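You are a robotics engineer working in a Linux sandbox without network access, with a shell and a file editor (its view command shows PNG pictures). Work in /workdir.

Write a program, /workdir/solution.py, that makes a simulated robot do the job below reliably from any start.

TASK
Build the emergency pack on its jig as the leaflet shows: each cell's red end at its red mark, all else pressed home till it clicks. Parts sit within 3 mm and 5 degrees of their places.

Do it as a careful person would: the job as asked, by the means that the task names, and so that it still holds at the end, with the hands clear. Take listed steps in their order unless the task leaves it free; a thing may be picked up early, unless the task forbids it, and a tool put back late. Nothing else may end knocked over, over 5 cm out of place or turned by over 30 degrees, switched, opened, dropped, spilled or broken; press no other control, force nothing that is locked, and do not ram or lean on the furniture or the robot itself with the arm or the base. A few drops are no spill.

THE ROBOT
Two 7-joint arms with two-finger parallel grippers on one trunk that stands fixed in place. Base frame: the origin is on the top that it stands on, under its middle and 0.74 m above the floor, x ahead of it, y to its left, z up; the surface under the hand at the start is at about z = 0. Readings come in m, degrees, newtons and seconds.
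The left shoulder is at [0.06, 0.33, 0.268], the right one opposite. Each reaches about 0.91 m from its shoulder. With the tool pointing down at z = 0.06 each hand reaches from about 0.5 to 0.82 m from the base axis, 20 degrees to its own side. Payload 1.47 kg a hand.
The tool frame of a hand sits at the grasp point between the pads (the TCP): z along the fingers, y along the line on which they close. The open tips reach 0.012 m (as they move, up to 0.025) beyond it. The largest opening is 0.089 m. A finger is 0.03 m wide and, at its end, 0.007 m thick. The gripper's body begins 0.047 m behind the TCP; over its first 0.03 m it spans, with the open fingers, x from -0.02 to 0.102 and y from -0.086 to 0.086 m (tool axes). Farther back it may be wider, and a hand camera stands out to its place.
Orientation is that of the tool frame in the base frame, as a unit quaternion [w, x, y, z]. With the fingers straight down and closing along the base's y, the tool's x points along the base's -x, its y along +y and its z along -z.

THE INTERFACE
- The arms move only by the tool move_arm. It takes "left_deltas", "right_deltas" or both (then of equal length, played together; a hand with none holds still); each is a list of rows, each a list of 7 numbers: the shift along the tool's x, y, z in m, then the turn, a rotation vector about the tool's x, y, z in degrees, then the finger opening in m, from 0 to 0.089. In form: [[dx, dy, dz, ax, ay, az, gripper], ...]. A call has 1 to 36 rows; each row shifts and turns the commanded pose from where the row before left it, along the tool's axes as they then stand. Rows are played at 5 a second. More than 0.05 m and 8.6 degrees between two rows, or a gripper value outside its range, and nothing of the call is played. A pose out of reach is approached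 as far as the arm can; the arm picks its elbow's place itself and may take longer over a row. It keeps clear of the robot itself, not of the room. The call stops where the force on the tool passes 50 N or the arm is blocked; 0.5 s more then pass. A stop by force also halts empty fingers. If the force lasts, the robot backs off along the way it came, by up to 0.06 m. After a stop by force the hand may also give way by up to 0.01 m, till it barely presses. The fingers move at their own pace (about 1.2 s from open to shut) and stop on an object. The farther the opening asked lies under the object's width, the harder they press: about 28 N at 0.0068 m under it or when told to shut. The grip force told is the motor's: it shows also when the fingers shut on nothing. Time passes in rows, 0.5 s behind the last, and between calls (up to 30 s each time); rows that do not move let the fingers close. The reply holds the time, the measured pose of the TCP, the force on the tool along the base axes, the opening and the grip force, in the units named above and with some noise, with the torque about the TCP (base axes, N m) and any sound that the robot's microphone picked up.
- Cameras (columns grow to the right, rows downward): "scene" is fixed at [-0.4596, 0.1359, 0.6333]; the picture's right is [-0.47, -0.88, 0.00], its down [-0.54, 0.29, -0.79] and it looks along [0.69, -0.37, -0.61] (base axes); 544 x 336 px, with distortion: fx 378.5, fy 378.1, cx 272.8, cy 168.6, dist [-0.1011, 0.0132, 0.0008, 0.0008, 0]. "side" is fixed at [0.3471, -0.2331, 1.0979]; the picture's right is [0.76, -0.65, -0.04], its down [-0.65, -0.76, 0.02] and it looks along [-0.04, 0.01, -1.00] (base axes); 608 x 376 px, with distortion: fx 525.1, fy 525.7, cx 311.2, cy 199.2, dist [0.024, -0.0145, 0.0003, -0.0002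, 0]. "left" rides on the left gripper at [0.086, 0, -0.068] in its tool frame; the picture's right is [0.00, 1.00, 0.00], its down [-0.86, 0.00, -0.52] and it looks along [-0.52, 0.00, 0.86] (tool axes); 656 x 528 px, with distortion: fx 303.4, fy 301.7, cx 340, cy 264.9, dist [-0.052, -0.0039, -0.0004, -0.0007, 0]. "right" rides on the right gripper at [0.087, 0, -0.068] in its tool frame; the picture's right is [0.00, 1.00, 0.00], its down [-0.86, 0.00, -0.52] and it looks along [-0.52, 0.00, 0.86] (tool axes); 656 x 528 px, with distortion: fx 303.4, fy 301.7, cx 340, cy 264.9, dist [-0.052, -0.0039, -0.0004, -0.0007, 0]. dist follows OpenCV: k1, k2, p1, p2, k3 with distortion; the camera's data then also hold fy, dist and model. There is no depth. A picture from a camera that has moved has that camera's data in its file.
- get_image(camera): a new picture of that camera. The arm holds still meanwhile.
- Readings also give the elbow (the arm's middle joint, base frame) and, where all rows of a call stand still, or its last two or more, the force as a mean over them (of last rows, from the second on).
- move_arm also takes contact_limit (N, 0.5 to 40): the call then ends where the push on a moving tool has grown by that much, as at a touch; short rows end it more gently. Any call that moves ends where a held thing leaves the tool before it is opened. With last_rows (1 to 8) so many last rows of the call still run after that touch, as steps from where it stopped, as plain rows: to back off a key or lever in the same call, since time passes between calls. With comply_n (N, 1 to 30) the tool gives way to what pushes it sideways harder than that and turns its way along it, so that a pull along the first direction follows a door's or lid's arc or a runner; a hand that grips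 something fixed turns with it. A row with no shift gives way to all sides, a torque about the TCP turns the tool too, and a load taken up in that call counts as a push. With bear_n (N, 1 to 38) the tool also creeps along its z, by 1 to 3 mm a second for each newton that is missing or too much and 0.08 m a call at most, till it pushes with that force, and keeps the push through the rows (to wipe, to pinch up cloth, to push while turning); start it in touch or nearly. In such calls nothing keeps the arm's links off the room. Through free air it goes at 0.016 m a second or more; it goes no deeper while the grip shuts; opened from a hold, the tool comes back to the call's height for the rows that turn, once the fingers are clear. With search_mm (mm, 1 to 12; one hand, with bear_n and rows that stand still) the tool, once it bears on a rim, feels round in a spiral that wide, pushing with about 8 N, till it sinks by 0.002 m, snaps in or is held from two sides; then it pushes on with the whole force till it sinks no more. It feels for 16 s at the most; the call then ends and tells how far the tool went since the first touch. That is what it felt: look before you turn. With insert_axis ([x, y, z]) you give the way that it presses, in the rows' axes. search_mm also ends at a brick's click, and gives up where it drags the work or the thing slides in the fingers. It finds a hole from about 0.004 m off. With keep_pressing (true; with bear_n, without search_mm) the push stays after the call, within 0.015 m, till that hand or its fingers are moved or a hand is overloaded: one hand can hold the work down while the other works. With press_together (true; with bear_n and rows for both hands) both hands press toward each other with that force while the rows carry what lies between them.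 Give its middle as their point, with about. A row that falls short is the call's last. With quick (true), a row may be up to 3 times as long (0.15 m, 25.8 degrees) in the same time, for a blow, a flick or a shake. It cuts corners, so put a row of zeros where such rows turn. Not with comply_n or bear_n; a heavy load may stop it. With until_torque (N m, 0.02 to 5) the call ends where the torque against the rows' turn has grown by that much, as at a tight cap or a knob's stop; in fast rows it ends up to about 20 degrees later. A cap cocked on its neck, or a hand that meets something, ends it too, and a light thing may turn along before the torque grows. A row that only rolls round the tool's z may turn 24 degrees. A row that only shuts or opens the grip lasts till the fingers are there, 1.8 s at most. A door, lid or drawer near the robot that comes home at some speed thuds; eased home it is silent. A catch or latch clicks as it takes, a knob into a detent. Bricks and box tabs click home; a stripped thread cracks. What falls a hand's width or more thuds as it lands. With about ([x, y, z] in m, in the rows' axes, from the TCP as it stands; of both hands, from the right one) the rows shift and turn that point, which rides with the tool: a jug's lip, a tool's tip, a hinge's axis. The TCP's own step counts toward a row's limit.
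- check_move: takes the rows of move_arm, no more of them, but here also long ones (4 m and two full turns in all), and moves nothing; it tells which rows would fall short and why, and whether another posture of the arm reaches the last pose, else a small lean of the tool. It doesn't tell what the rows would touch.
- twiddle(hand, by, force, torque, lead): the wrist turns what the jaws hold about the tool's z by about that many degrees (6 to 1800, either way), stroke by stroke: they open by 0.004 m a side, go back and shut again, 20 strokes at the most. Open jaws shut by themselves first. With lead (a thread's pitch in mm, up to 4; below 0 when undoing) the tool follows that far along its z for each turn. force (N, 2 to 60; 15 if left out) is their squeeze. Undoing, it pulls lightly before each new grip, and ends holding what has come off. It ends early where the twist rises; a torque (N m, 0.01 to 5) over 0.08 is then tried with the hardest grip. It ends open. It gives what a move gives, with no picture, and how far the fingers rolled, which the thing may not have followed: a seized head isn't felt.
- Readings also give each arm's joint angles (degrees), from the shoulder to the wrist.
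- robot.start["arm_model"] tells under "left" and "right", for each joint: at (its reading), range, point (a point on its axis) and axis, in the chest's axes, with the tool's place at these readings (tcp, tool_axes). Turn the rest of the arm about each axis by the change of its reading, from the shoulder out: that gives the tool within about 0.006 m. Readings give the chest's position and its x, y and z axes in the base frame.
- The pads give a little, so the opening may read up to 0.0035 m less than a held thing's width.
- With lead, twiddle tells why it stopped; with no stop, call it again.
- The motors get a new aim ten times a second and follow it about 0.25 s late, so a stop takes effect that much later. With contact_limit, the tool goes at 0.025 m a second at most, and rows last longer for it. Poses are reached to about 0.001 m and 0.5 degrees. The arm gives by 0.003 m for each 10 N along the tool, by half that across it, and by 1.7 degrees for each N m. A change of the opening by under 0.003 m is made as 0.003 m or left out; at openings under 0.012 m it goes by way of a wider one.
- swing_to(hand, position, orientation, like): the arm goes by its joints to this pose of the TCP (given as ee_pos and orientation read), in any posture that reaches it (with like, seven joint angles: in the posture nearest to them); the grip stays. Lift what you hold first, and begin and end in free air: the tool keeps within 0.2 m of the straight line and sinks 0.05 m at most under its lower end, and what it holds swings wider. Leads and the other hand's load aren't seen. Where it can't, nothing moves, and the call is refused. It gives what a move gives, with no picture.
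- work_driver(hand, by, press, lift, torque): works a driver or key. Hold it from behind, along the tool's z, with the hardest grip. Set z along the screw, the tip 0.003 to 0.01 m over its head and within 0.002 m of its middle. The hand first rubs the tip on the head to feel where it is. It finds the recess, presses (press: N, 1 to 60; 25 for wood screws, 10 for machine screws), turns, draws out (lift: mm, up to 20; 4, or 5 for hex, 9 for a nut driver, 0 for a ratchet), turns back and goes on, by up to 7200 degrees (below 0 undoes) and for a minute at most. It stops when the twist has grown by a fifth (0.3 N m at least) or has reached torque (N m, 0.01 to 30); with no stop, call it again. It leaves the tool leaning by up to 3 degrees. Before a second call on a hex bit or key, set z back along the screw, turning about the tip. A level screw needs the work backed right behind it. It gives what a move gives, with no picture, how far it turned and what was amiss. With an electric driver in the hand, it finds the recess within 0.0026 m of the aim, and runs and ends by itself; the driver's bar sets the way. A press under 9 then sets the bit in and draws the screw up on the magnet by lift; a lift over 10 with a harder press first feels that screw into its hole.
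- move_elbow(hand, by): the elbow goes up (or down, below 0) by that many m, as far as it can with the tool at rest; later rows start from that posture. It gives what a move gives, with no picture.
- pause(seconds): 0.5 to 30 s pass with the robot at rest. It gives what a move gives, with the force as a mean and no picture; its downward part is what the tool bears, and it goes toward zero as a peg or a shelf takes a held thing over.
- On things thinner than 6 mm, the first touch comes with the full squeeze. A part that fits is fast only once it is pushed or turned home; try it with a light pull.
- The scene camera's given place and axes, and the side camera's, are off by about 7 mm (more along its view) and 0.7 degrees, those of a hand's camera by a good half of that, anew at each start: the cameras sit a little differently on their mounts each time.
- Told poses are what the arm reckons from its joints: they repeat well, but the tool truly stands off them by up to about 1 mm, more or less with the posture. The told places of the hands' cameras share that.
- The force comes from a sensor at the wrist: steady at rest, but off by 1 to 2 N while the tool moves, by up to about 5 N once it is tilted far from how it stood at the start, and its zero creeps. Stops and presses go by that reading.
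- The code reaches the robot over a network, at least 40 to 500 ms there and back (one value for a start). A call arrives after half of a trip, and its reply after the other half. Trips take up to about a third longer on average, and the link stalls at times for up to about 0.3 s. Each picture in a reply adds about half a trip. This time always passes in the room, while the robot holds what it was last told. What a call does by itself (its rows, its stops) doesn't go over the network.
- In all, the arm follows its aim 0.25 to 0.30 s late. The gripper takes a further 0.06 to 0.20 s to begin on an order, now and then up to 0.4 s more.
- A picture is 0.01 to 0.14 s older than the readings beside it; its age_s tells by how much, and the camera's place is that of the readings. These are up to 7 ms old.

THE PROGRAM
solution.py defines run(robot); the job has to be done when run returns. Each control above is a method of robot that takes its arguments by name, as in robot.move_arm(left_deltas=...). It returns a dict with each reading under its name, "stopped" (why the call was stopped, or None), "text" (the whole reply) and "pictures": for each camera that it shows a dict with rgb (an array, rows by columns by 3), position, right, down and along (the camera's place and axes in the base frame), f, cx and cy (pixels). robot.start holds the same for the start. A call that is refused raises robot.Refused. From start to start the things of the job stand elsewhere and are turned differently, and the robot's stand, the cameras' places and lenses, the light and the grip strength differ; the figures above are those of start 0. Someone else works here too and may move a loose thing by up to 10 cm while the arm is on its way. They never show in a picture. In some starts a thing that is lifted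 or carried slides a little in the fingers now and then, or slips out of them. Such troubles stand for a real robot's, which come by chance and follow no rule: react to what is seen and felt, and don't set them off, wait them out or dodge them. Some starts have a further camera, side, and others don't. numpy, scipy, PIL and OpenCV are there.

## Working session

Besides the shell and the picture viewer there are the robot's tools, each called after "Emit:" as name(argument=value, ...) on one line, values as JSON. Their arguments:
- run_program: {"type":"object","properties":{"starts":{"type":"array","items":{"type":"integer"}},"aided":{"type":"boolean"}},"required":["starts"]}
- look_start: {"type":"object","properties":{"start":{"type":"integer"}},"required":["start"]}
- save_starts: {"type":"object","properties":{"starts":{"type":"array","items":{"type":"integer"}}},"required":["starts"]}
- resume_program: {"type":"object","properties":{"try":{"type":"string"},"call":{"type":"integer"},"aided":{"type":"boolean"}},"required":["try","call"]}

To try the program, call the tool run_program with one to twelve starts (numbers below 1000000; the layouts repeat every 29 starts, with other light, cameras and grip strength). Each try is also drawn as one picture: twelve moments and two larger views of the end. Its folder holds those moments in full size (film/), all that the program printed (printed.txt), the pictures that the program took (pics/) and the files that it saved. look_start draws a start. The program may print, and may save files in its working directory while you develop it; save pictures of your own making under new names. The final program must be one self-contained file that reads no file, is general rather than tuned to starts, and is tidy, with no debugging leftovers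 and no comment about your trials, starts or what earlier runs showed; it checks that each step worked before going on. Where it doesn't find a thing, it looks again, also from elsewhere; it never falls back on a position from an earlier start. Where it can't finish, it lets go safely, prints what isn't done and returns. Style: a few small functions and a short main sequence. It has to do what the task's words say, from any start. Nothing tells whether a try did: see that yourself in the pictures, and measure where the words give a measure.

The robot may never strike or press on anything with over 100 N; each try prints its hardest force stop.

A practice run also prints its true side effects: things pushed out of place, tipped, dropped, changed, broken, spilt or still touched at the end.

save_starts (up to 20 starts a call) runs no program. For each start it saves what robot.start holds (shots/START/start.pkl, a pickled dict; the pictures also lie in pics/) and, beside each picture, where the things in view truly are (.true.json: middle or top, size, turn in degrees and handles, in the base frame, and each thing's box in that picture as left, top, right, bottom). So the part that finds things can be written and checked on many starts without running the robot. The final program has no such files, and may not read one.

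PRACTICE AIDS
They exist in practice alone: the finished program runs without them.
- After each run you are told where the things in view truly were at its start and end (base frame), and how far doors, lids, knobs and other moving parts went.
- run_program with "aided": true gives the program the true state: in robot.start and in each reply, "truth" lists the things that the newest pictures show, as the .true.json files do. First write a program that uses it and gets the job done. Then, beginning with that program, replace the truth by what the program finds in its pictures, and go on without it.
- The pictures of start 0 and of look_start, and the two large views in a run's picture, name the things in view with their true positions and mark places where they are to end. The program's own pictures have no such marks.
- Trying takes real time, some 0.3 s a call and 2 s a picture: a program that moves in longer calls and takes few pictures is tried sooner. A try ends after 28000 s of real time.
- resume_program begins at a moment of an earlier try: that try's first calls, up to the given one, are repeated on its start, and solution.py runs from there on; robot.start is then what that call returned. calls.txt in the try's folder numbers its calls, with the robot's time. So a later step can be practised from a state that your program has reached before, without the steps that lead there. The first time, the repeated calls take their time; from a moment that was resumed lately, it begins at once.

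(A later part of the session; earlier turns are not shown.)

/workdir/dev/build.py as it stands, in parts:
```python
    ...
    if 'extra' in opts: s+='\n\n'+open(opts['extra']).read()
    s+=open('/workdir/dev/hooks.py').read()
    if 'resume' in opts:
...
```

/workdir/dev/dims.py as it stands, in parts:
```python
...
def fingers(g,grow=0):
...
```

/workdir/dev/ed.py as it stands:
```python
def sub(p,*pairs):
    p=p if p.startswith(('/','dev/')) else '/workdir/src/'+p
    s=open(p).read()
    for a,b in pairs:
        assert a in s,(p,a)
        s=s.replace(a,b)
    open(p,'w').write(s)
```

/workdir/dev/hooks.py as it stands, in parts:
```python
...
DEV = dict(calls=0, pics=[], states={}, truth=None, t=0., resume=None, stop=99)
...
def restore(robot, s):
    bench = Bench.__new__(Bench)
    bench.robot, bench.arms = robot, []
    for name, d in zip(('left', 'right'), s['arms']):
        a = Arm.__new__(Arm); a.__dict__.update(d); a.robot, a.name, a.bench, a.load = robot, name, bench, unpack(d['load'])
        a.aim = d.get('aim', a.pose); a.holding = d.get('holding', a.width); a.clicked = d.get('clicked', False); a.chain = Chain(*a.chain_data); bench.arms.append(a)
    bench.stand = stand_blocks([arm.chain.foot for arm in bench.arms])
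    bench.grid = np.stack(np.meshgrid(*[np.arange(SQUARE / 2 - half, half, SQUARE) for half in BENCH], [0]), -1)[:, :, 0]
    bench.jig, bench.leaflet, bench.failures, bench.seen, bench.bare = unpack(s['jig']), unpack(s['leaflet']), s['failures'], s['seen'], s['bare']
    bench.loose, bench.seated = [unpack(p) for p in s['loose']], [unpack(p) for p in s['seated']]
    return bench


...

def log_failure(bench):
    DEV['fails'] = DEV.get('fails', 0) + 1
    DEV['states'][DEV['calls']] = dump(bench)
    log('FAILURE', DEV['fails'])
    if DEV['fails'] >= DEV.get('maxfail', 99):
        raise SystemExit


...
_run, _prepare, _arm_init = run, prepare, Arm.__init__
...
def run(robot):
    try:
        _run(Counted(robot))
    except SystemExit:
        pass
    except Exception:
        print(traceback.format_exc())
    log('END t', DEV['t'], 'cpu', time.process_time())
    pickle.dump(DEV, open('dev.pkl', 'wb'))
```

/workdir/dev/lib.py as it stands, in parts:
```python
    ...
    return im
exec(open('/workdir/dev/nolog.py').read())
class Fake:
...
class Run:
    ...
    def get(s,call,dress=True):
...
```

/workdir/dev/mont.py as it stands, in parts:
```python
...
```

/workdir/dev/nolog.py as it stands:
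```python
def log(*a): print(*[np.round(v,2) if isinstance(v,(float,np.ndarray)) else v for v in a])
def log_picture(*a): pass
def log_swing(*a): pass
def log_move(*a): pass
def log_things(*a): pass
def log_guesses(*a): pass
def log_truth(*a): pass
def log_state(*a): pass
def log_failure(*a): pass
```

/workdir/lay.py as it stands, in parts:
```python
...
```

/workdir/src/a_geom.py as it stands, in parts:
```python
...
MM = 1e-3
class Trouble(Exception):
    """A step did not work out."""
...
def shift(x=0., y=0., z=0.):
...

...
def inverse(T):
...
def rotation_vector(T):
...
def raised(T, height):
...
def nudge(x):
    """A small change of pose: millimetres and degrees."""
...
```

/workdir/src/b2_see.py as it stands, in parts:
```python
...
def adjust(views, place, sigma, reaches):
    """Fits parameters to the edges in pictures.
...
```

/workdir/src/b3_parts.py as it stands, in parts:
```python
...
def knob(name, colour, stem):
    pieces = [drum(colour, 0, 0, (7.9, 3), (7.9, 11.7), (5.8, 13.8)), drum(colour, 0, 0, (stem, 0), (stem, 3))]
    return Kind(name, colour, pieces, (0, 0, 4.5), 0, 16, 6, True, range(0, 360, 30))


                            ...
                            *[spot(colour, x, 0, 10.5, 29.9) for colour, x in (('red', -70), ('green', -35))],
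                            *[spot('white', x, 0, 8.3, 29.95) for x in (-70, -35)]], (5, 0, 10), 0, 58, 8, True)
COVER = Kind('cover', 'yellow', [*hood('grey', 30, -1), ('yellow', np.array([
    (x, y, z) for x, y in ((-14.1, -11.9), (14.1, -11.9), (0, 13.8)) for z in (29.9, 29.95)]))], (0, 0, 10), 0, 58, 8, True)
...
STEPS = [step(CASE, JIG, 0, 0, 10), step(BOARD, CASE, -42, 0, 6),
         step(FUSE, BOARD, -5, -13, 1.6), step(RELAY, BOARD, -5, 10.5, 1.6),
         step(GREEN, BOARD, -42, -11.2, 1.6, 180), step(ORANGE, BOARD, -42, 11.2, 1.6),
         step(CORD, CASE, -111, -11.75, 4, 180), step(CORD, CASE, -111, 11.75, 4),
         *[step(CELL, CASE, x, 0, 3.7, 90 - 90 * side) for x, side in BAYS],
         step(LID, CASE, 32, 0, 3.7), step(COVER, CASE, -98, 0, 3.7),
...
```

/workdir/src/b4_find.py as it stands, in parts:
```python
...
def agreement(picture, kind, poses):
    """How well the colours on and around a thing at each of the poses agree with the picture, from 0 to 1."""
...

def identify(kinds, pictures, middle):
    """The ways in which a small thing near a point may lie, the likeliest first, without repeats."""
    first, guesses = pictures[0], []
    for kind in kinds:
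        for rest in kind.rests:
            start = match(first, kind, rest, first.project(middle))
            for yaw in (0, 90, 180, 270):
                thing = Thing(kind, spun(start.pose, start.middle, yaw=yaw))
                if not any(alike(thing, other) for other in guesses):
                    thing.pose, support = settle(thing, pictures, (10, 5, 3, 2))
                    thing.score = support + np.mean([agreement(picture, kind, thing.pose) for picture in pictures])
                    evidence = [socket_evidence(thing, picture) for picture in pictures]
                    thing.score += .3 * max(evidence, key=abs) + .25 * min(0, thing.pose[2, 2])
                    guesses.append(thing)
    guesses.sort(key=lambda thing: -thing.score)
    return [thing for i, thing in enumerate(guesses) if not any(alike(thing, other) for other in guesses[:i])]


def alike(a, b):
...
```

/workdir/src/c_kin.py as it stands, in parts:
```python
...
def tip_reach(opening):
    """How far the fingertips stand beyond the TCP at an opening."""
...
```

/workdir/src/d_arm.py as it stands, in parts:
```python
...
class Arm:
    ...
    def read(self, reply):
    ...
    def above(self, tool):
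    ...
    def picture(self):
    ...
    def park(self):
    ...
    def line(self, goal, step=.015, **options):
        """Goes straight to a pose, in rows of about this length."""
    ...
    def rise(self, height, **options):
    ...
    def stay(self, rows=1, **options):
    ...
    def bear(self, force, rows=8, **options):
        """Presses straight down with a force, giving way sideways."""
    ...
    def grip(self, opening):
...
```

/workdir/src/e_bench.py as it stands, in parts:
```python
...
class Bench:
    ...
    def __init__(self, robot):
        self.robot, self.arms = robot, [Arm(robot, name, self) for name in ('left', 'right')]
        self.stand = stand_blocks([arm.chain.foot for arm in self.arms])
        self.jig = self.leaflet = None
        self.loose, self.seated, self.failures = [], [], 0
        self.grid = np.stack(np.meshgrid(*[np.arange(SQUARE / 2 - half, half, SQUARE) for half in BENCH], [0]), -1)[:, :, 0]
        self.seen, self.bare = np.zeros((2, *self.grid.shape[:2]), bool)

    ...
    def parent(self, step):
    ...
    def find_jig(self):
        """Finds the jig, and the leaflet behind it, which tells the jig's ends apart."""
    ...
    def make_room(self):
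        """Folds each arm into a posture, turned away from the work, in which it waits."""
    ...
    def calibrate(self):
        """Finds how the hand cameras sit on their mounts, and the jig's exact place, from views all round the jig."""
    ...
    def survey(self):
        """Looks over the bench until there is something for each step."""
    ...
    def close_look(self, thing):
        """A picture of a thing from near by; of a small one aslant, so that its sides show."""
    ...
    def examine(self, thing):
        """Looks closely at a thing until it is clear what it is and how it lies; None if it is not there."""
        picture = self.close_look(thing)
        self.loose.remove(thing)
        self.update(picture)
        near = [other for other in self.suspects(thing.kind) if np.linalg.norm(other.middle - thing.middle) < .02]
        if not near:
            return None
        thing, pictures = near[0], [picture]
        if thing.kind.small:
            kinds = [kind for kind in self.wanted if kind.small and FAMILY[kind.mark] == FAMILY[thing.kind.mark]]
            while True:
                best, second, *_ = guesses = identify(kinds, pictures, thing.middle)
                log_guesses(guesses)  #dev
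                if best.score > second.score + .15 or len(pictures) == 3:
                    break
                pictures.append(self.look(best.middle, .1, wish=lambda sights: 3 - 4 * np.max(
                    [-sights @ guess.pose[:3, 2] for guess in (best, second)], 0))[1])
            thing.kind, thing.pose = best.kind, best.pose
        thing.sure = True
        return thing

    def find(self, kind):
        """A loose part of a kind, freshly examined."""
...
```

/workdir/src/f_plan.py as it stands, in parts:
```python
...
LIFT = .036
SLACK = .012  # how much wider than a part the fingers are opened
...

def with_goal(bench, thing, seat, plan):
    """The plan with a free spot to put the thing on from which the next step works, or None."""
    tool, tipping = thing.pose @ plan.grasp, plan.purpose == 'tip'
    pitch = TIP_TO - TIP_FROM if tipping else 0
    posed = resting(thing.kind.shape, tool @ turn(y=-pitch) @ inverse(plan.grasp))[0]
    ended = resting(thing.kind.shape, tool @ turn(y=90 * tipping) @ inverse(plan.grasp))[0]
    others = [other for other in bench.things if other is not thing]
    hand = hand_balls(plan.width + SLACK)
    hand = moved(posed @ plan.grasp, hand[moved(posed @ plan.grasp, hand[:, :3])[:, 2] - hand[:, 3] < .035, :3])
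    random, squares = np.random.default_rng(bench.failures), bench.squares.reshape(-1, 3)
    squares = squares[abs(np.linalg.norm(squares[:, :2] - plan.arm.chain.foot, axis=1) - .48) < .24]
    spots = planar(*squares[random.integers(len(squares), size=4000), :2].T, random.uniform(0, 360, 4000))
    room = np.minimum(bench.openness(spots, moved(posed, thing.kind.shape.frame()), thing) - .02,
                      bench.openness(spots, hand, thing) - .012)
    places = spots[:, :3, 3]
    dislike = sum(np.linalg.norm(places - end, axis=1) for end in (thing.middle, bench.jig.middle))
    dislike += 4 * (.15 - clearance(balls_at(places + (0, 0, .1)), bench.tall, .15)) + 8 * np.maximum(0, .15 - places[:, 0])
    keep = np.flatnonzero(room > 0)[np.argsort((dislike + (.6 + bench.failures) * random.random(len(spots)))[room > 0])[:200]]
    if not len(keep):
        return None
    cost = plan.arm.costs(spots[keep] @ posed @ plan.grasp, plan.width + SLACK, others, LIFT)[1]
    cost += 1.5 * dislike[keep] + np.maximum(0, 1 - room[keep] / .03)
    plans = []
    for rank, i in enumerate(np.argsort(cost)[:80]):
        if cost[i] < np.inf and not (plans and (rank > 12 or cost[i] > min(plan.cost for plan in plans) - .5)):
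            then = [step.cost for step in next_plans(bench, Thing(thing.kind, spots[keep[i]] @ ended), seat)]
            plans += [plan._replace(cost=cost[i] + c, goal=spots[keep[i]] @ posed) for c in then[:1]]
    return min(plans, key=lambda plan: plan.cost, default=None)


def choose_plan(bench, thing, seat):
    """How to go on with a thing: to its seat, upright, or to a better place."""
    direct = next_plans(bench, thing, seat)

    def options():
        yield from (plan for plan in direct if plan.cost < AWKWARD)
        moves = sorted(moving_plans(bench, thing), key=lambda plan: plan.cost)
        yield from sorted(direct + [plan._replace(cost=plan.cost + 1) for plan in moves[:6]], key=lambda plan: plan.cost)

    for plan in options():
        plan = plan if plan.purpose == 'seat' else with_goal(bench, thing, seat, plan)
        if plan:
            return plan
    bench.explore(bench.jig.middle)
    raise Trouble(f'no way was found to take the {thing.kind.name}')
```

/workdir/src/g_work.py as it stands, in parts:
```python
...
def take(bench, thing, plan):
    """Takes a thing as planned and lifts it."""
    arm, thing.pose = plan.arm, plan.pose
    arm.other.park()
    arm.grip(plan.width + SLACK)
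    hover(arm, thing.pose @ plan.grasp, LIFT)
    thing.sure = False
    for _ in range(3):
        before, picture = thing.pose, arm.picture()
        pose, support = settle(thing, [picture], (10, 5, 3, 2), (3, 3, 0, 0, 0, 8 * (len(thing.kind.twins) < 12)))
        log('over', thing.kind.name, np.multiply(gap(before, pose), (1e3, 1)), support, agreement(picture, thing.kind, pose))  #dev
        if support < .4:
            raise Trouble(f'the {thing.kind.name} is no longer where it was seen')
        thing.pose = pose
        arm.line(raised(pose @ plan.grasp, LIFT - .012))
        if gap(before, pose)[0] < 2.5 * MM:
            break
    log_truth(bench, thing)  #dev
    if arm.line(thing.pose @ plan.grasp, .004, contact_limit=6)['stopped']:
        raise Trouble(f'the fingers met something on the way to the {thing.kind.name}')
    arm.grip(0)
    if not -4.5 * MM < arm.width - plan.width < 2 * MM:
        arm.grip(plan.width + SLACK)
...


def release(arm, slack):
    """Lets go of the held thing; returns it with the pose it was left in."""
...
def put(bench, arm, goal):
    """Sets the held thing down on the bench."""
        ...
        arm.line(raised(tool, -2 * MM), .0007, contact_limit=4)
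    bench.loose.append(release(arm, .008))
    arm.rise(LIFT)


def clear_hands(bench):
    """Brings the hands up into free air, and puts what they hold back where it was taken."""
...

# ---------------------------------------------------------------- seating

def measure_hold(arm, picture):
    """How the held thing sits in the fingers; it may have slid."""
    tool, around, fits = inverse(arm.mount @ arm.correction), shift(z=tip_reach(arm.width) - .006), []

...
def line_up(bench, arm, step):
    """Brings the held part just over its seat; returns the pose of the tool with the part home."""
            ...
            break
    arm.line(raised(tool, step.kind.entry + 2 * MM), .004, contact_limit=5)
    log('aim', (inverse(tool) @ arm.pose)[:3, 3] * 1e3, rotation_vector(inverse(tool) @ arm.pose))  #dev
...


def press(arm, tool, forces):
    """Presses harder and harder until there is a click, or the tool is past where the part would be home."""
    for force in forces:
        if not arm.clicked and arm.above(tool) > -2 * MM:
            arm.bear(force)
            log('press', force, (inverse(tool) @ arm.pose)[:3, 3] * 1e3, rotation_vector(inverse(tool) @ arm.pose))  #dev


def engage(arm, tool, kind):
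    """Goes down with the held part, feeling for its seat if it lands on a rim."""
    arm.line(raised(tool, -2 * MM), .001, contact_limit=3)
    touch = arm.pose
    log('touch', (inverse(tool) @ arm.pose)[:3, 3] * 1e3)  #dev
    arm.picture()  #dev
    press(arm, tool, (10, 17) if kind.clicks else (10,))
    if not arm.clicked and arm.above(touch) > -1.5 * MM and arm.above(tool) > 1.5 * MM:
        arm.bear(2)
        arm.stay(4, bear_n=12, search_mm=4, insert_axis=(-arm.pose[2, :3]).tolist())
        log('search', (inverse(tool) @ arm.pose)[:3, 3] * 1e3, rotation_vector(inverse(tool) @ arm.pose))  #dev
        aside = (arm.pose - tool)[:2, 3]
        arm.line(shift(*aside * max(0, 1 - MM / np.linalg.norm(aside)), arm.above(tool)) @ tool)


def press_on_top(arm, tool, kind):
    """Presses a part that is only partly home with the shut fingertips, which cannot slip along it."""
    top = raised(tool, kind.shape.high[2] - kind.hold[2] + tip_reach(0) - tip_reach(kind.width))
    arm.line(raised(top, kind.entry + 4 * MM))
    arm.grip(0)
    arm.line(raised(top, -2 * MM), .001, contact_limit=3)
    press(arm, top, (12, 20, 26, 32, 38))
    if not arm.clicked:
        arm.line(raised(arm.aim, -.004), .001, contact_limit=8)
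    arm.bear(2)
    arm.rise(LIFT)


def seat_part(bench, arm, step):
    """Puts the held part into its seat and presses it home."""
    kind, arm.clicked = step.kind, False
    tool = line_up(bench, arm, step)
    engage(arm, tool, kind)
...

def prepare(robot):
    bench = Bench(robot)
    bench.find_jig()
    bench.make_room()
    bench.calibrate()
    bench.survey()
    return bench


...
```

```bash
cd /workdir; export OMP_NUM_THREADS=1; ./r <<'E'
from ed import sub
sub('f_plan.py',("def with_goal(bench, thing, seat, plan):\n    \"\"\"The plan with a free spot to put the thing on from which the next step works, or None.\"\"\"",
"def with_goal(bench, thing, seat, plan, limit):\n    \"\"\"The plan with a free spot to put the thing on, from which the next step costs less than limit; or None.\"\"\""),
("for c in then[:1]]","for c in then[:1] if c < limit]"),
("    for plan in options():\n        plan = plan if plan.purpose == 'seat' else with_goal(bench, thing, seat, plan)",
 "    limit = direct[0].cost - .7 if thing.upright and direct else np.inf\n    for plan in options():\n        plan = plan if plan.purpose == 'seat' else with_goal(bench, thing, seat, plan, limit)"))
sub('b3_parts.py',("(0, 0, 4.5), 0, 16, 6, True","(0, 0, 4.5), 0, 16, 3.4, True"),("0, 58, 8, True)\nCOVER","0, 58, 7, True)\nCOVER"),("0, 58, 8, True)\nLENS","0, 58, 7, True)\nLENS"))
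sub('b4_find.py',("def identify(kinds, pictures, middle):\n    \"\"\"The ways in which a small thing near a point may lie, the likeliest first, without repeats.\"\"\"",
"def identify(kinds, pictures, middle, expected):\n    \"\"\"The ways in which a small thing near a point may lie, the likeliest first, without repeats.\"\"\""),
("                    guesses.append(thing)","                    thing.score += .2 * (expected.sure and alike(thing, expected))\n                    guesses.append(thing)"))
sub('e_bench.py',("        picture = self.close_look(thing)\n","        expected, picture = thing, self.close_look(thing)\n"),("identify(kinds, pictures, thing.middle)","identify(kinds, pictures, thing.middle, expected)"))
s=open('src/g_work.py').read()
a=s.index('def press(arm')
s=s[:a]+'''def press(arm, tool, forces):
    """Presses harder and harder until there is a click, or the tool is past where the part would be home."""
    for force in forces:
        if not arm.clicked and arm.above(tool) > -2 * MM:
            arm.bear(force)
            log('press', force, (inverse(tool) @ arm.pose)[:3, 3] * 1e3, rotation_vector(inverse(tool) @ arm.pose))  #dev


def insert(arm, tool, kind):
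    """Goes down with the held part, feels for its seat if it lands on a rim, and presses it in."""
    arm.line(raised(tool, -2 * MM), .001, contact_limit=3)
    touch = arm.pose
    log('touch', (inverse(tool) @ arm.pose)[:3, 3] * 1e3)  #dev
    press(arm, tool, (10, 17) if kind.clicks else (10,))
    if not arm.clicked and arm.above(touch) > -1.5 * MM and arm.above(tool) > PLAY:
        arm.bear(2)
        arm.stay(4, bear_n=12, search_mm=4, insert_axis=(-arm.pose[2, :3]).tolist())
        log('search', (inverse(tool) @ arm.pose)[:3, 3] * 1e3, rotation_vector(inverse(tool) @ arm.pose))  #dev
        aside = (arm.pose - tool)[:2, 3]
        arm.line(shift(*aside * max(0, 1 - MM / np.linalg.norm(aside)), arm.above(tool)) @ tool)
    press(arm, tool, (24, 30, 36) if kind.clicks else ())
    arm.bear(18)
    log('home', (inverse(tool) @ arm.pose)[:3, 3] * 1e3, rotation_vector(inverse(tool) @ arm.pose))  #dev
    arm.bear(2)


def engaged(arm, tool, kind):
    """Whether the held part has entered its seat; it may instead have slid up between the fingers."""
    if arm.clicked:
        return True
    seat = tool @ arm.held
    arm.held = measure_hold(arm, arm.picture())
    log('engaged', (arm.pose @ arm.held - seat)[:3, 3] * 1e3)  #dev
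    return (arm.pose @ arm.held - seat)[2, 3] < max(PLAY, kind.clicks * (kind.entry - 1.5 * MM))


def press_on_top(arm, tool, kind):
    """Presses a part that is only partly home with the shut fingertips, which cannot slip along it."""
    top = raised(tool, kind.shape.high[2] - kind.hold[2] + tip_reach(0) - tip_reach(kind.width))
    arm.line(raised(top, kind.entry + 4 * MM))
    arm.grip(0)
    arm.line(raised(top, -2 * MM), .001, contact_limit=3)
    log('top touch', (inverse(top) @ arm.pose)[:3, 3] * 1e3)  #dev
    press(arm, top, (12, 20, 26, 32, 38) if kind.clicks else ())
    arm.bear(20)
    arm.bear(2)
    arm.rise(LIFT - .01)
    arm.grip(kind.width + SLACK)


def sits_well(bench, picture, thing, parent):
    """Whether a picture shows a part down in its place."""
    views = [(picture, each) for each in {bench.jig: 0, parent: 0, thing: 0}]
    around = shift(*thing.middle)

    def pose(each, x):
        return around @ nudge(x) @ nudge(x[6:] * (each is thing)) @ inverse(around) @ each.pose

    x, _ = adjust(views, lambda x: [inverse(picture.camera) @ pose(each, x) for _, each in views],
                  (.7, .7, .6, .15, .15, .3, .4, .4, 3, 2, 2, 1), (10, 5, 3, 2))
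    support = adjust([(picture, thing)], lambda _: [inverse(picture.camera) @ pose(thing, x)], (1,), (2,))[1]
    log('sits', x[:6], x[6:], support, agreement(picture, thing.kind, pose(thing, x)))  #dev
    return support > .2 and x[8] < 2.5 and np.linalg.norm(x[9:]) < 5


def seat_part(bench, arm, step):
    """Puts the held part into its seat, presses it home and checks it."""
    kind, parent, arm.clicked = step.kind, bench.parent(step), False
    for _ in range(3):
        tool = line_up(bench, arm, step)
        insert(arm, tool, kind)
        if engaged(arm, tool, kind):
            break
        arm.rise(.015)
    else:
        raise Trouble(f'the {kind.name} did not go into its seat')
    thing = release(arm, .005)
    arm.rise(LIFT)
    thing.pose = parent.pose @ step.seat
    bench.seated.append(thing)
    for attempt in range(3):
        if sits_well(bench, arm.picture(), thing, parent) and (arm.clicked or not kind.clicks):
            break
        if attempt < 2:
            press_on_top(arm, tool, kind)
    else:
        bench.doubts.append(f'the {kind.name} may not be home')
    log_truth(bench, thing)  #dev


# ---------------------------------------------------------------- the job

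def fit_part(bench, step):
    """Finds the part for a step and seats it, standing it up or moving it first where that is needed."""
    bench.failures = 0
    for _ in range(12):
        try:
            clear_hands(bench)
            thing = bench.find(step.kind)
            plan = choose_plan(bench, thing, bench.parent(step).pose @ step.seat)
            log_plan(bench, thing, plan)  #dev
            take(bench, thing, plan)
            if plan.purpose == 'seat':
                return seat_part(bench, plan.arm, step)
            put(bench, plan.arm, plan.goal)
        except Trouble as trouble:
            print(f'Trying again: {trouble}.')
            bench.failures += 1
            log_failure(bench, trouble)  #dev
    raise Trouble(f'the {step.kind.name} could not be fitted')


def prepare(bench):
    bench.find_jig()
    bench.make_room()
    bench.calibrate()
    bench.survey()


def withdraw(bench):
    """Leaves the hands empty and clear of the work."""
    with contextlib.suppress(Trouble):
        clear_hands(bench)
    for arm in bench.arms:
        with contextlib.suppress(Trouble):
            if arm.load:
                arm.rise(-arm.pose[2, 3], step=.004, contact_limit=5)
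                release(arm, .008)
                arm.rise(LIFT)
            if arm.rest is not None:
                arm.park()


def run(robot):
    bench = Bench(robot)
    try:
        prepare(bench)
        for step in STEPS[len(bench.seated):]:
            log_state(bench)  #dev
            fit_part(bench, step)
    except Trouble as trouble:
        missing = ', '.join(step.kind.name for step in STEPS[len(bench.seated):])
        bench.doubts.append(f'{trouble}, so these are not fitted: {missing}')
    withdraw(bench)
    print(f'Not done: {"; ".join(bench.doubts)}.' if bench.doubts else 'The pack is built.')
'''
open('src/g_work.py','w').write(s)
sub('g_work.py',("# ---------------------------------------------------------------- seating\n","# ---------------------------------------------------------------- seating\n\nPLAY = 2.2 * MM  # a part that is this close above its seat has entered it\n\n"),
("step.kind.entry + 2 * MM), .004","step.kind.entry + 3 * MM), .004"),
("    if not -4.5 * MM < arm.width - plan.width < 2 * MM:","    if not (.006 if plan.purpose == 'move' else plan.width - 4.5 * MM) < arm.width < plan.width + 2 * MM:"),
("    bench.loose.append(release(arm, .008))\n","    thing = release(arm, .008)\n    thing.sure = True\n    bench.loose.append(thing)\n"))
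sub('e_bench.py',("self.loose, self.seated, self.failures = [], [], 0","self.loose, self.seated, self.doubts, self.failures = [], [], [], 0"))
sub('dev/hooks.py',
("def log(*a):\n    print(f\"[{DEV['calls']}]\", *[np.round(v, 2) if isinstance(v, (float, np.ndarray, np.floating)) else v for v in a])",
 "LOG = open('log.txt', 'w', buffering=1)\n\n\ndef log(*a):\n    print(f\"[{DEV['calls']}]\", *[np.round(v, 2) if isinstance(v, (float, np.ndarray, np.floating)) else v for v in a], file=LOG)"),
("def log_failure(bench):\n","def log_plan(bench, thing, plan):\n    log('plan', thing.kind.name, plan.purpose, plan.arm.name, plan.cost, 'at', thing.middle * 1e3, 'pitch', np.degrees(np.arcsin((plan.pose @ plan.grasp)[2, 0])), '' if plan.goal is None else plan.goal[:3, 3] * 1e3)\n\n\ndef log_failure(bench, trouble):\n"),
("log('FAILURE', DEV['fails'])","log('FAILURE', DEV['fails'], trouble)"),
("    bench.loose, bench.seated = [unpack","    bench.doubts = []\n    bench.loose, bench.seated = [unpack"),
("""def prepare(robot):
    if DEV['resume']:
        DEV['calls'], s = pickle.loads(zlib.decompress(base64.b64decode(DEV['resume'])))
        DEV['start'] = s
        return restore(robot, s)
    return _prepare(robot)
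""","""_Bench = Bench


def prepare(bench):
    if not DEV['resume']:
        _prepare(bench)


def Bench(robot):
    if DEV['resume']:
        DEV['calls'], s = pickle.loads(zlib.decompress(base64.b64decode(DEV['resume'])))
        DEV['start'] = s
        return restore(robot, s)
    return _Bench(robot)
"""),("bench = Bench.__new__(Bench)","bench = object.__new__(globals().get('_Bench', Bench))"),
("        print(traceback.format_exc())","        print(traceback.format_exc()); log(traceback.format_exc())"),
("    log('END t', DEV['t'], 'cpu', time.process_time())","    log('END t', DEV['t'], 'cpu', time.process_time()); print('calls', DEV['calls'], 't', DEV['t'], 'cpu', round(time.process_time()))"))
open('dev/nolog.py','a').write('def log_plan(*a): pass\n')
E
sed -n 1,12p dev/hooks.py; grep -n "_src" dev/lib.py; python3 dev/build.py maxfail=8
```

```text
# ---------------------------------------------------------------- dev hooks
import pickle, time, base64, zlib, traceback
np.set_printoptions(suppress=True, linewidth=200)
DEV = dict(calls=0, pics=[], states={}, truth=None, t=0., resume=None, stop=99)
ALL = {k.name: k for k in (*KINDS, JIG, LEAFLET)}


LOG = open('log.txt', 'w', buffering=1)


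52:_h={}; _src=open('/workdir/dev/hooks.py').read(); exec(_src[:_src.index('def log(')]+_src[_src.index('def pack('):_src.index('def log_picture(')])
1848 lines
```

```bash
cd /workdir; sed -i "s/_src\[:_src.index('def log(')\]/_src[:_src.index('LOG =')]/" dev/lib.py
```

```text
(no output)
```

Emit:
run_program(starts=[12,0,14], aided=true)

```text
start 12: the program ran to its end; ended at 98 s after 55 calls; force stops 0; side effects: none; picture: runs/020_start12/film.png
truly, at the start (base frame, m): white pack case middle [0.172, 0.138, 0.008], turned -89.0 degrees; charger board middle [0.312, 0.401, 0.01], turned 151.0 degrees; yellow cell middle [0.161, -0.081, 0.015], turned -92.0 degrees; yellow cell middle [0.159, -0.129, 0.015], turned -92.0 degrees; yellow cell middle [0.158, -0.177, 0.015], turned -92.0 degrees; blue relay middle [0.389, 0.121, 0.009], turned -130.0 degrees; red fuse middle [0.379, 0.21, 0.006], turned -94.0 degrees; orange mains terminal middle [0.137, 0.375, 0.007], turned 36.0 degrees; green lamp terminal middle [0.179, 0.532, 0.007], turned 20.0 degrees; cord grip middle [0.206, 0.351, 0.006], turned 111.0 degrees; cord grip middle [0.051, 0.059, 0.006], turned 32.0 degrees; long pack lid middle [0.483, -0.125, 0.015], turned -133.0 degrees; grey terminal cover middle [0.0, -0.173, 0.015], turned 100.0 degrees; red test button middle [0.352, -0.032, 0.007], turned -148.0 degrees; green charge lens middle [0.007, 0.104, 0.007], turned 77.0 degrees; emergency pack leaflet middle [0.548, 0.233, 0.133], turned -90.0 degrees
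truly, at the end (base frame, m): white pack case middle [0.172, 0.138, 0.008], turned -89.0 degrees; charger board middle [0.312, 0.401, 0.01], turned 151.0 degrees; yellow cell middle [0.161, -0.081, 0.015], turned -92.0 degrees; yellow cell middle [0.159, -0.129, 0.015], turned -92.0 degrees; yellow cell middle [0.158, -0.177, 0.015], turned -92.0 degrees; blue relay middle [0.389, 0.121, 0.009], turned -130.0 degrees; red fuse middle [0.379, 0.21, 0.006], turned -94.0 degrees; orange mains terminal middle [0.137, 0.375, 0.007], turned 36.0 degrees; green lamp terminal middle [0.179, 0.532, 0.007], turned 20.0 degrees; cord grip middle [0.206, 0.351, 0.006], turned 111.0 degrees; cord grip middle [0.051, 0.059, 0.006], turned 32.0 degrees; long pack lid middle [0.483, -0.125, 0.015], turned -133.0 degrees; grey terminal cover middle [0.0, -0.173, 0.015], turned 100.0 degrees; red test button middle [0.352, -0.032, 0.007], turned -148.0 degrees; green charge lens middle [0.007, 0.104, 0.007], turned 77.0 degrees
Trying again: no camera can get a view of the place.
Trying again: no camera can get a view of the place.
Trying again: the left arm has no free way.
Trying again: the left arm has no free way.
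Trying again: the left arm has no free way.
Trying again: the left arm has no free way.
Trying again: the left arm has no free way.
Trying again: the left arm has no free way.
calls 51 t 97.4 cpu 73

start 0: the program ran to its end; ended at 92 s after 38 calls; force stops 0; side effects: none; picture: runs/020_start0/film.png
truly, at the start (base frame, m): white pack case middle [0.169, -0.284, 0.008], turned -46.0 degrees; charger board middle [0.075, 0.118, 0.01], turned 161.0 degrees; yellow cell middle [0.409, -0.403, 0.015], turned -41.0 degrees; yellow cell middle [0.446, -0.435, 0.015], turned -41.0 degrees; yellow cell middle [0.482, -0.466, 0.015], turned -41.0 degrees; blue relay middle [0.221, -0.012, 0.009], turned 63.0 degrees; red fuse middle [0.251, -0.249, 0.006], turned 12.0 degrees; orange mains terminal middle [0.376, -0.135, 0.007], turned -110.0 degrees; green lamp terminal middle [0.1, -0.075, 0.007], turned 166.0 degrees; cord grip middle [0.225, 0.069, 0.006], turned -20.0 degrees; cord grip middle [0.152, -0.149, 0.006], turned -43.0 degrees; long pack lid middle [0.392, -0.512, 0.015], turned -51.0 degrees; grey terminal cover middle [0.6, -0.438, 0.015], turned 86.0 degrees; red test button middle [0.554, -0.366, 0.007], turned -3.0 degrees; green charge lens middle [0.623, -0.261, 0.007], turned -151.0 degrees; emergency pack leaflet middle [0.495, 0.058, 0.133], turned -44.0 degrees
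truly, at the end (base frame, m): white pack case middle [0.169, -0.284, 0.008], turned -46.0 degrees; charger board middle [0.075, 0.118, 0.01], turned 161.0 degrees; yellow cell middle [0.409, -0.403, 0.015], turned -41.0 degrees; yellow cell middle [0.446, -0.435, 0.015], turned -41.0 degrees; yellow cell middle [0.482, -0.466, 0.015], turned -41.0 degrees; blue relay middle [0.221, -0.012, 0.009], turned 63.0 degrees; red fuse middle [0.251, -0.249, 0.006], turned 12.0 degrees; orange mains terminal middle [0.376, -0.135, 0.007], turned -110.0 degrees; green lamp terminal middle [0.1, -0.075, 0.007], turned 166.0 degrees; cord grip middle [0.225, 0.069, 0.006], turned -20.0 degrees; cord grip middle [0.152, -0.149, 0.006], turned -43.0 degrees; long pack lid middle [0.392, -0.512, 0.015], turned -51.0 degrees; grey terminal cover middle [0.6, -0.438, 0.015], turned 86.0 degrees; red test button middle [0.554, -0.366, 0.007], turned -3.0 degrees; green charge lens middle [0.623, -0.261, 0.007], turned -151.0 degrees; emergency pack leaflet middle [0.495, 0.058, 0.133], turned -44.0 degrees
Trying again: the right arm has no free way.
Trying again: the right arm has no free way.
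Trying again: the right arm has no free way.
Trying again: the right arm has no free way.
Trying again: the right arm has no free way.
Trying again: the right arm has no free way.
Trying again: the right arm has no free way.
Trying again: the right arm has no free way.
calls 38 t 91.8 cpu 72

start 14: the program ran to its end; ended at 1313 s after 704 calls; force stops 0; side effects: none; picture: runs/020_start14/film.png
truly, at the start (base frame, m): white pack case middle [0.196, 0.217, 0.008], turned 73.0 degrees; charger board middle [0.373, 0.47, 0.01], turned -169.0 degrees; yellow cell middle [0.258, -0.069, 0.015], turned -89.0 degrees; yellow cell middle [0.259, -0.117, 0.015], turned -89.0 degrees; yellow cell middle [0.26, -0.165, 0.015], turned -89.0 degrees; blue relay middle [0.164, 0.496, 0.009], turned -38.0 degrees; red fuse middle [0.29, 0.42, 0.006], turned 76.0 degrees; orange mains terminal middle [0.242, 0.449, 0.007], turned -68.0 degrees; green lamp terminal middle [0.41, 0.337, 0.007], turned -3.0 degrees; cord grip middle [0.335, 0.389, 0.006], turned -147.0 degrees; cord grip middle [0.089, 0.419, 0.006], turned -1.0 degrees; long pack lid middle [0.452, -0.221, 0.015], turned -63.0 degrees; grey terminal cover middle [0.323, -0.237, 0.015], turned -82.0 degrees; red test button middle [0.488, -0.028, 0.007], turned -151.0 degrees; green charge lens middle [0.362, -0.048, 0.007], turned -27.0 degrees; emergency pack leaflet middle [0.606, 0.231, 0.133], turned -82.0 degrees
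truly, at the end (base frame, m): white pack case middle [0.362, 0.143, 0.018], turned -89.0 degrees; charger board middle [0.362, 0.185, 0.026], turned -89.0 degrees; yellow cell middle [0.258, -0.069, 0.015], turned -89.0 degrees; yellow cell middle [0.259, -0.117, 0.015], turned -89.0 degrees; yellow cell middle [0.26, -0.165, 0.015], turned -89.0 degrees; blue relay middle [0.372, 0.191, 0.027], turned -89.0 degrees; red fuse middle [0.349, 0.19, 0.026], turned 91.0 degrees; orange mains terminal middle [0.372, 0.228, 0.026], turned 92.0 degrees; green lamp terminal middle [0.349, 0.227, 0.027], turned 91.0 degrees; cord grip middle [0.348, 0.254, 0.023], turned 91.0 degrees; cord grip middle [0.089, 0.419, 0.006], turned -1.0 degrees; long pack lid middle [0.462, -0.299, 0.015], turned -64.0 degrees; grey terminal cover middle [0.323, -0.237, 0.015], turned -82.0 degrees; red test button middle [0.488, -0.028, 0.007], turned -151.0 degrees; green charge lens middle [0.362, -0.048, 0.007], turned -27.0 degrees; emergency pack leaflet middle [0.606, 0.231, 0.133], turned -82.0 degrees
Trying again: the right arm was refused: it found no way there; nothing moved.
Trying again: the right arm was refused: it found no way there; nothing moved.
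Trying again: the right arm was refused: it found no way there; nothing moved.
Trying again: no cord grip was found.
Trying again: no cord grip was found.
Trying again: no way was found to take the cord grip.
Trying again: no camera can get a view of the place.
Trying again: no way was found to take the cord grip.
calls 673 t 1312.9 cpu 120
```

```bash
cd /workdir; for d in runs/020_*; do echo $d; ls $d; ls $d/pics/*.png | wc -l; ls -l --time-style=full-iso $d/pics/*.png | awk '{print $7,$9}' | sort | sed -n '1p;$p'; ls -l --time-style=full-iso $d/*.txt; done; cat runs/020_start12/log.txt | cut -c1-220
```

```text
runs/020_start0
calls.txt
dev.pkl
film
film.png
log.txt
pics
printed.txt
solution.py
18
00:00:00.000000000 runs/020_start0/pics/000_left.png
00:00:00.000000000 runs/020_start0/pics/048_right.png
-rw-r--r-- 1 agent agent  724 1970-01-01 00:00:00.000000000 +0000 runs/020_start0/calls.txt
-rw-r--r-- 1 agent agent 1754 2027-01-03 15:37:11.362638100 +0000 runs/020_start0/log.txt
-rw-r--r-- 1 agent agent  383 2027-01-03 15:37:11.362638100 +0000 runs/020_start0/printed.txt
runs/020_start12
calls.txt
dev.pkl
film
film.png
log.txt
pics
printed.txt
solution.py
18
00:00:00.000000000 runs/020_start12/pics/000_left.png
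00:00:00.000000000 runs/020_start12/pics/069_left.png
-rw-r--r-- 1 agent agent  972 1970-01-01 00:00:00.000000000 +0000 runs/020_start12/calls.txt
-rw-r--r-- 1 agent agent 2297 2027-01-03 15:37:12.906638156 +0000 runs/020_start12/log.txt
-rw-r--r-- 1 agent agent  393 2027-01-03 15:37:12.906638156 +0000 runs/020_start12/printed.txt
runs/020_start14
calls.txt
dev.pkl
film
film.png
log.txt
pics
printed.txt
solution.py
148
00:00:00.000000000 runs/020_start14/pics/000_left.png
00:00:00.000000000 runs/020_start14/pics/766_left.png
-rw-r--r-- 1 agent agent 14258 1970-01-01 00:00:00.000000000 +0000 runs/020_start14/calls.txt
-rw-r--r-- 1 agent agent 38790 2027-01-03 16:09:05.078708045 +0000 runs/020_start14/log.txt
-rw-r--r-- 1 agent agent   501 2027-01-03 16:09:05.078708045 +0000 runs/020_start14/printed.txt
[0] leaflet 1.11 [0.2, 1.1]
[24] REFUSED it found no way there; nothing moved [40.4 29.3  1.1 96.6 22.2 82.3 33. ] [ 75.33  54.23  -0.04  53.97 -14.26 103.84 -24.15]
[25] REFUSED it found no way there; nothing moved [57.  41.9  1.9 75.2  3.3 93.1  4.7] [ 75.33  54.23  -0.04  53.97 -14.26 103.84 -24.15]
[26] REFUSED it found no way there; nothing moved [65.4 48.   2.1 64.7 -6.2 98.4 -9.4] [ 75.33  54.23  -0.04  53.97 -14.26 103.84 -24.15]
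[27] REFUSED it found no way there; nothing moved [ 69.2  51.2   3.2  59.2 -11.6 101.3 -15.9] [ 75.33  54.23  -0.04  53.97 -14.26 103.84 -24.15]
[33] calibrated [ 0.12 -0.66  0.    0.    0.    0.46 -1.81  2.5  -5.97 -0.41  0.05 -0.05 -0.83  1.83  5.29 -0.09  0.27  0.26] 0.82
[33] leaflet [ -16.39    4.12   -0.   1000.  ] 0.47
[33] things butt(381,208,0.93) lens(187,521,0.87) cord(208,348,0.83) lens(12,103,0.80) rela(387,121,0.70) cord(-11,765,0.69) cord(-115,122,0.66) rela(-73,755,0.66) oran(146,369,0.55) cord(192,749,0.51)
[33] things cell(161,-81,0.85) cell(159,-129,0.84) cell(158,-177,0.74) butt(353,-33,1.01) rela(389,120,0.89) rela(-117,680,0.62) cord(52,63,0.58) cord(-114,275,0.53) cord(64,755,0.52) cord(-93,743,0.50)
[33] things lid(484,-129,0.64) rela(389,121,0.96) lens(11,106,0.76) cord(135,-484,0.67) cord(500,-498,0.63) cord(600,-496,0.56)
[33] things case(172,138,0.80) oran(136,375,0.68) cord(635,770,0.66) lens(322,370,0.59)
[33] things cord(611,767,0.65) cord(8,269,0.51)
[33] things butt(380,209,0.99)
[33] things rela(389,120,0.92) cord(60,59,0.57)
[33] things lid(486,-124,0.74) lens(326,377,0.62)
[33] things 
[35] things cell(159,-176,0.85) lid(483,-124,0.72) cove(7,-173,0.57)
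[37] things lid(484,-126,0.71) cord(448,-280,0.51)
[40] things gree(180,532,0.92) oran(137,376,0.87) cord(-122,27,0.57) cord(-129,-30,0.51)
[45] things cove(1,-172,0.92)
[51] things lens(9,104,0.87) cord(50,62,0.70)
[51] STATE 0 case t 97.4 cpu 47.59
[51] FAILURE 1 no camera can get a view of the place
[51] FAILURE 2 no camera can get a view of the place
[51] FAILURE 3 the left arm has no free way
[51] FAILURE 4 the left arm has no free way
[51] FAILURE 5 the left arm has no free way
[51] FAILURE 6 the left arm has no free way
[51] FAILURE 7 the left arm has no free way
[51] FAILURE 8 the left arm has no free way
[51] END t 97.4 cpu 73.16
```

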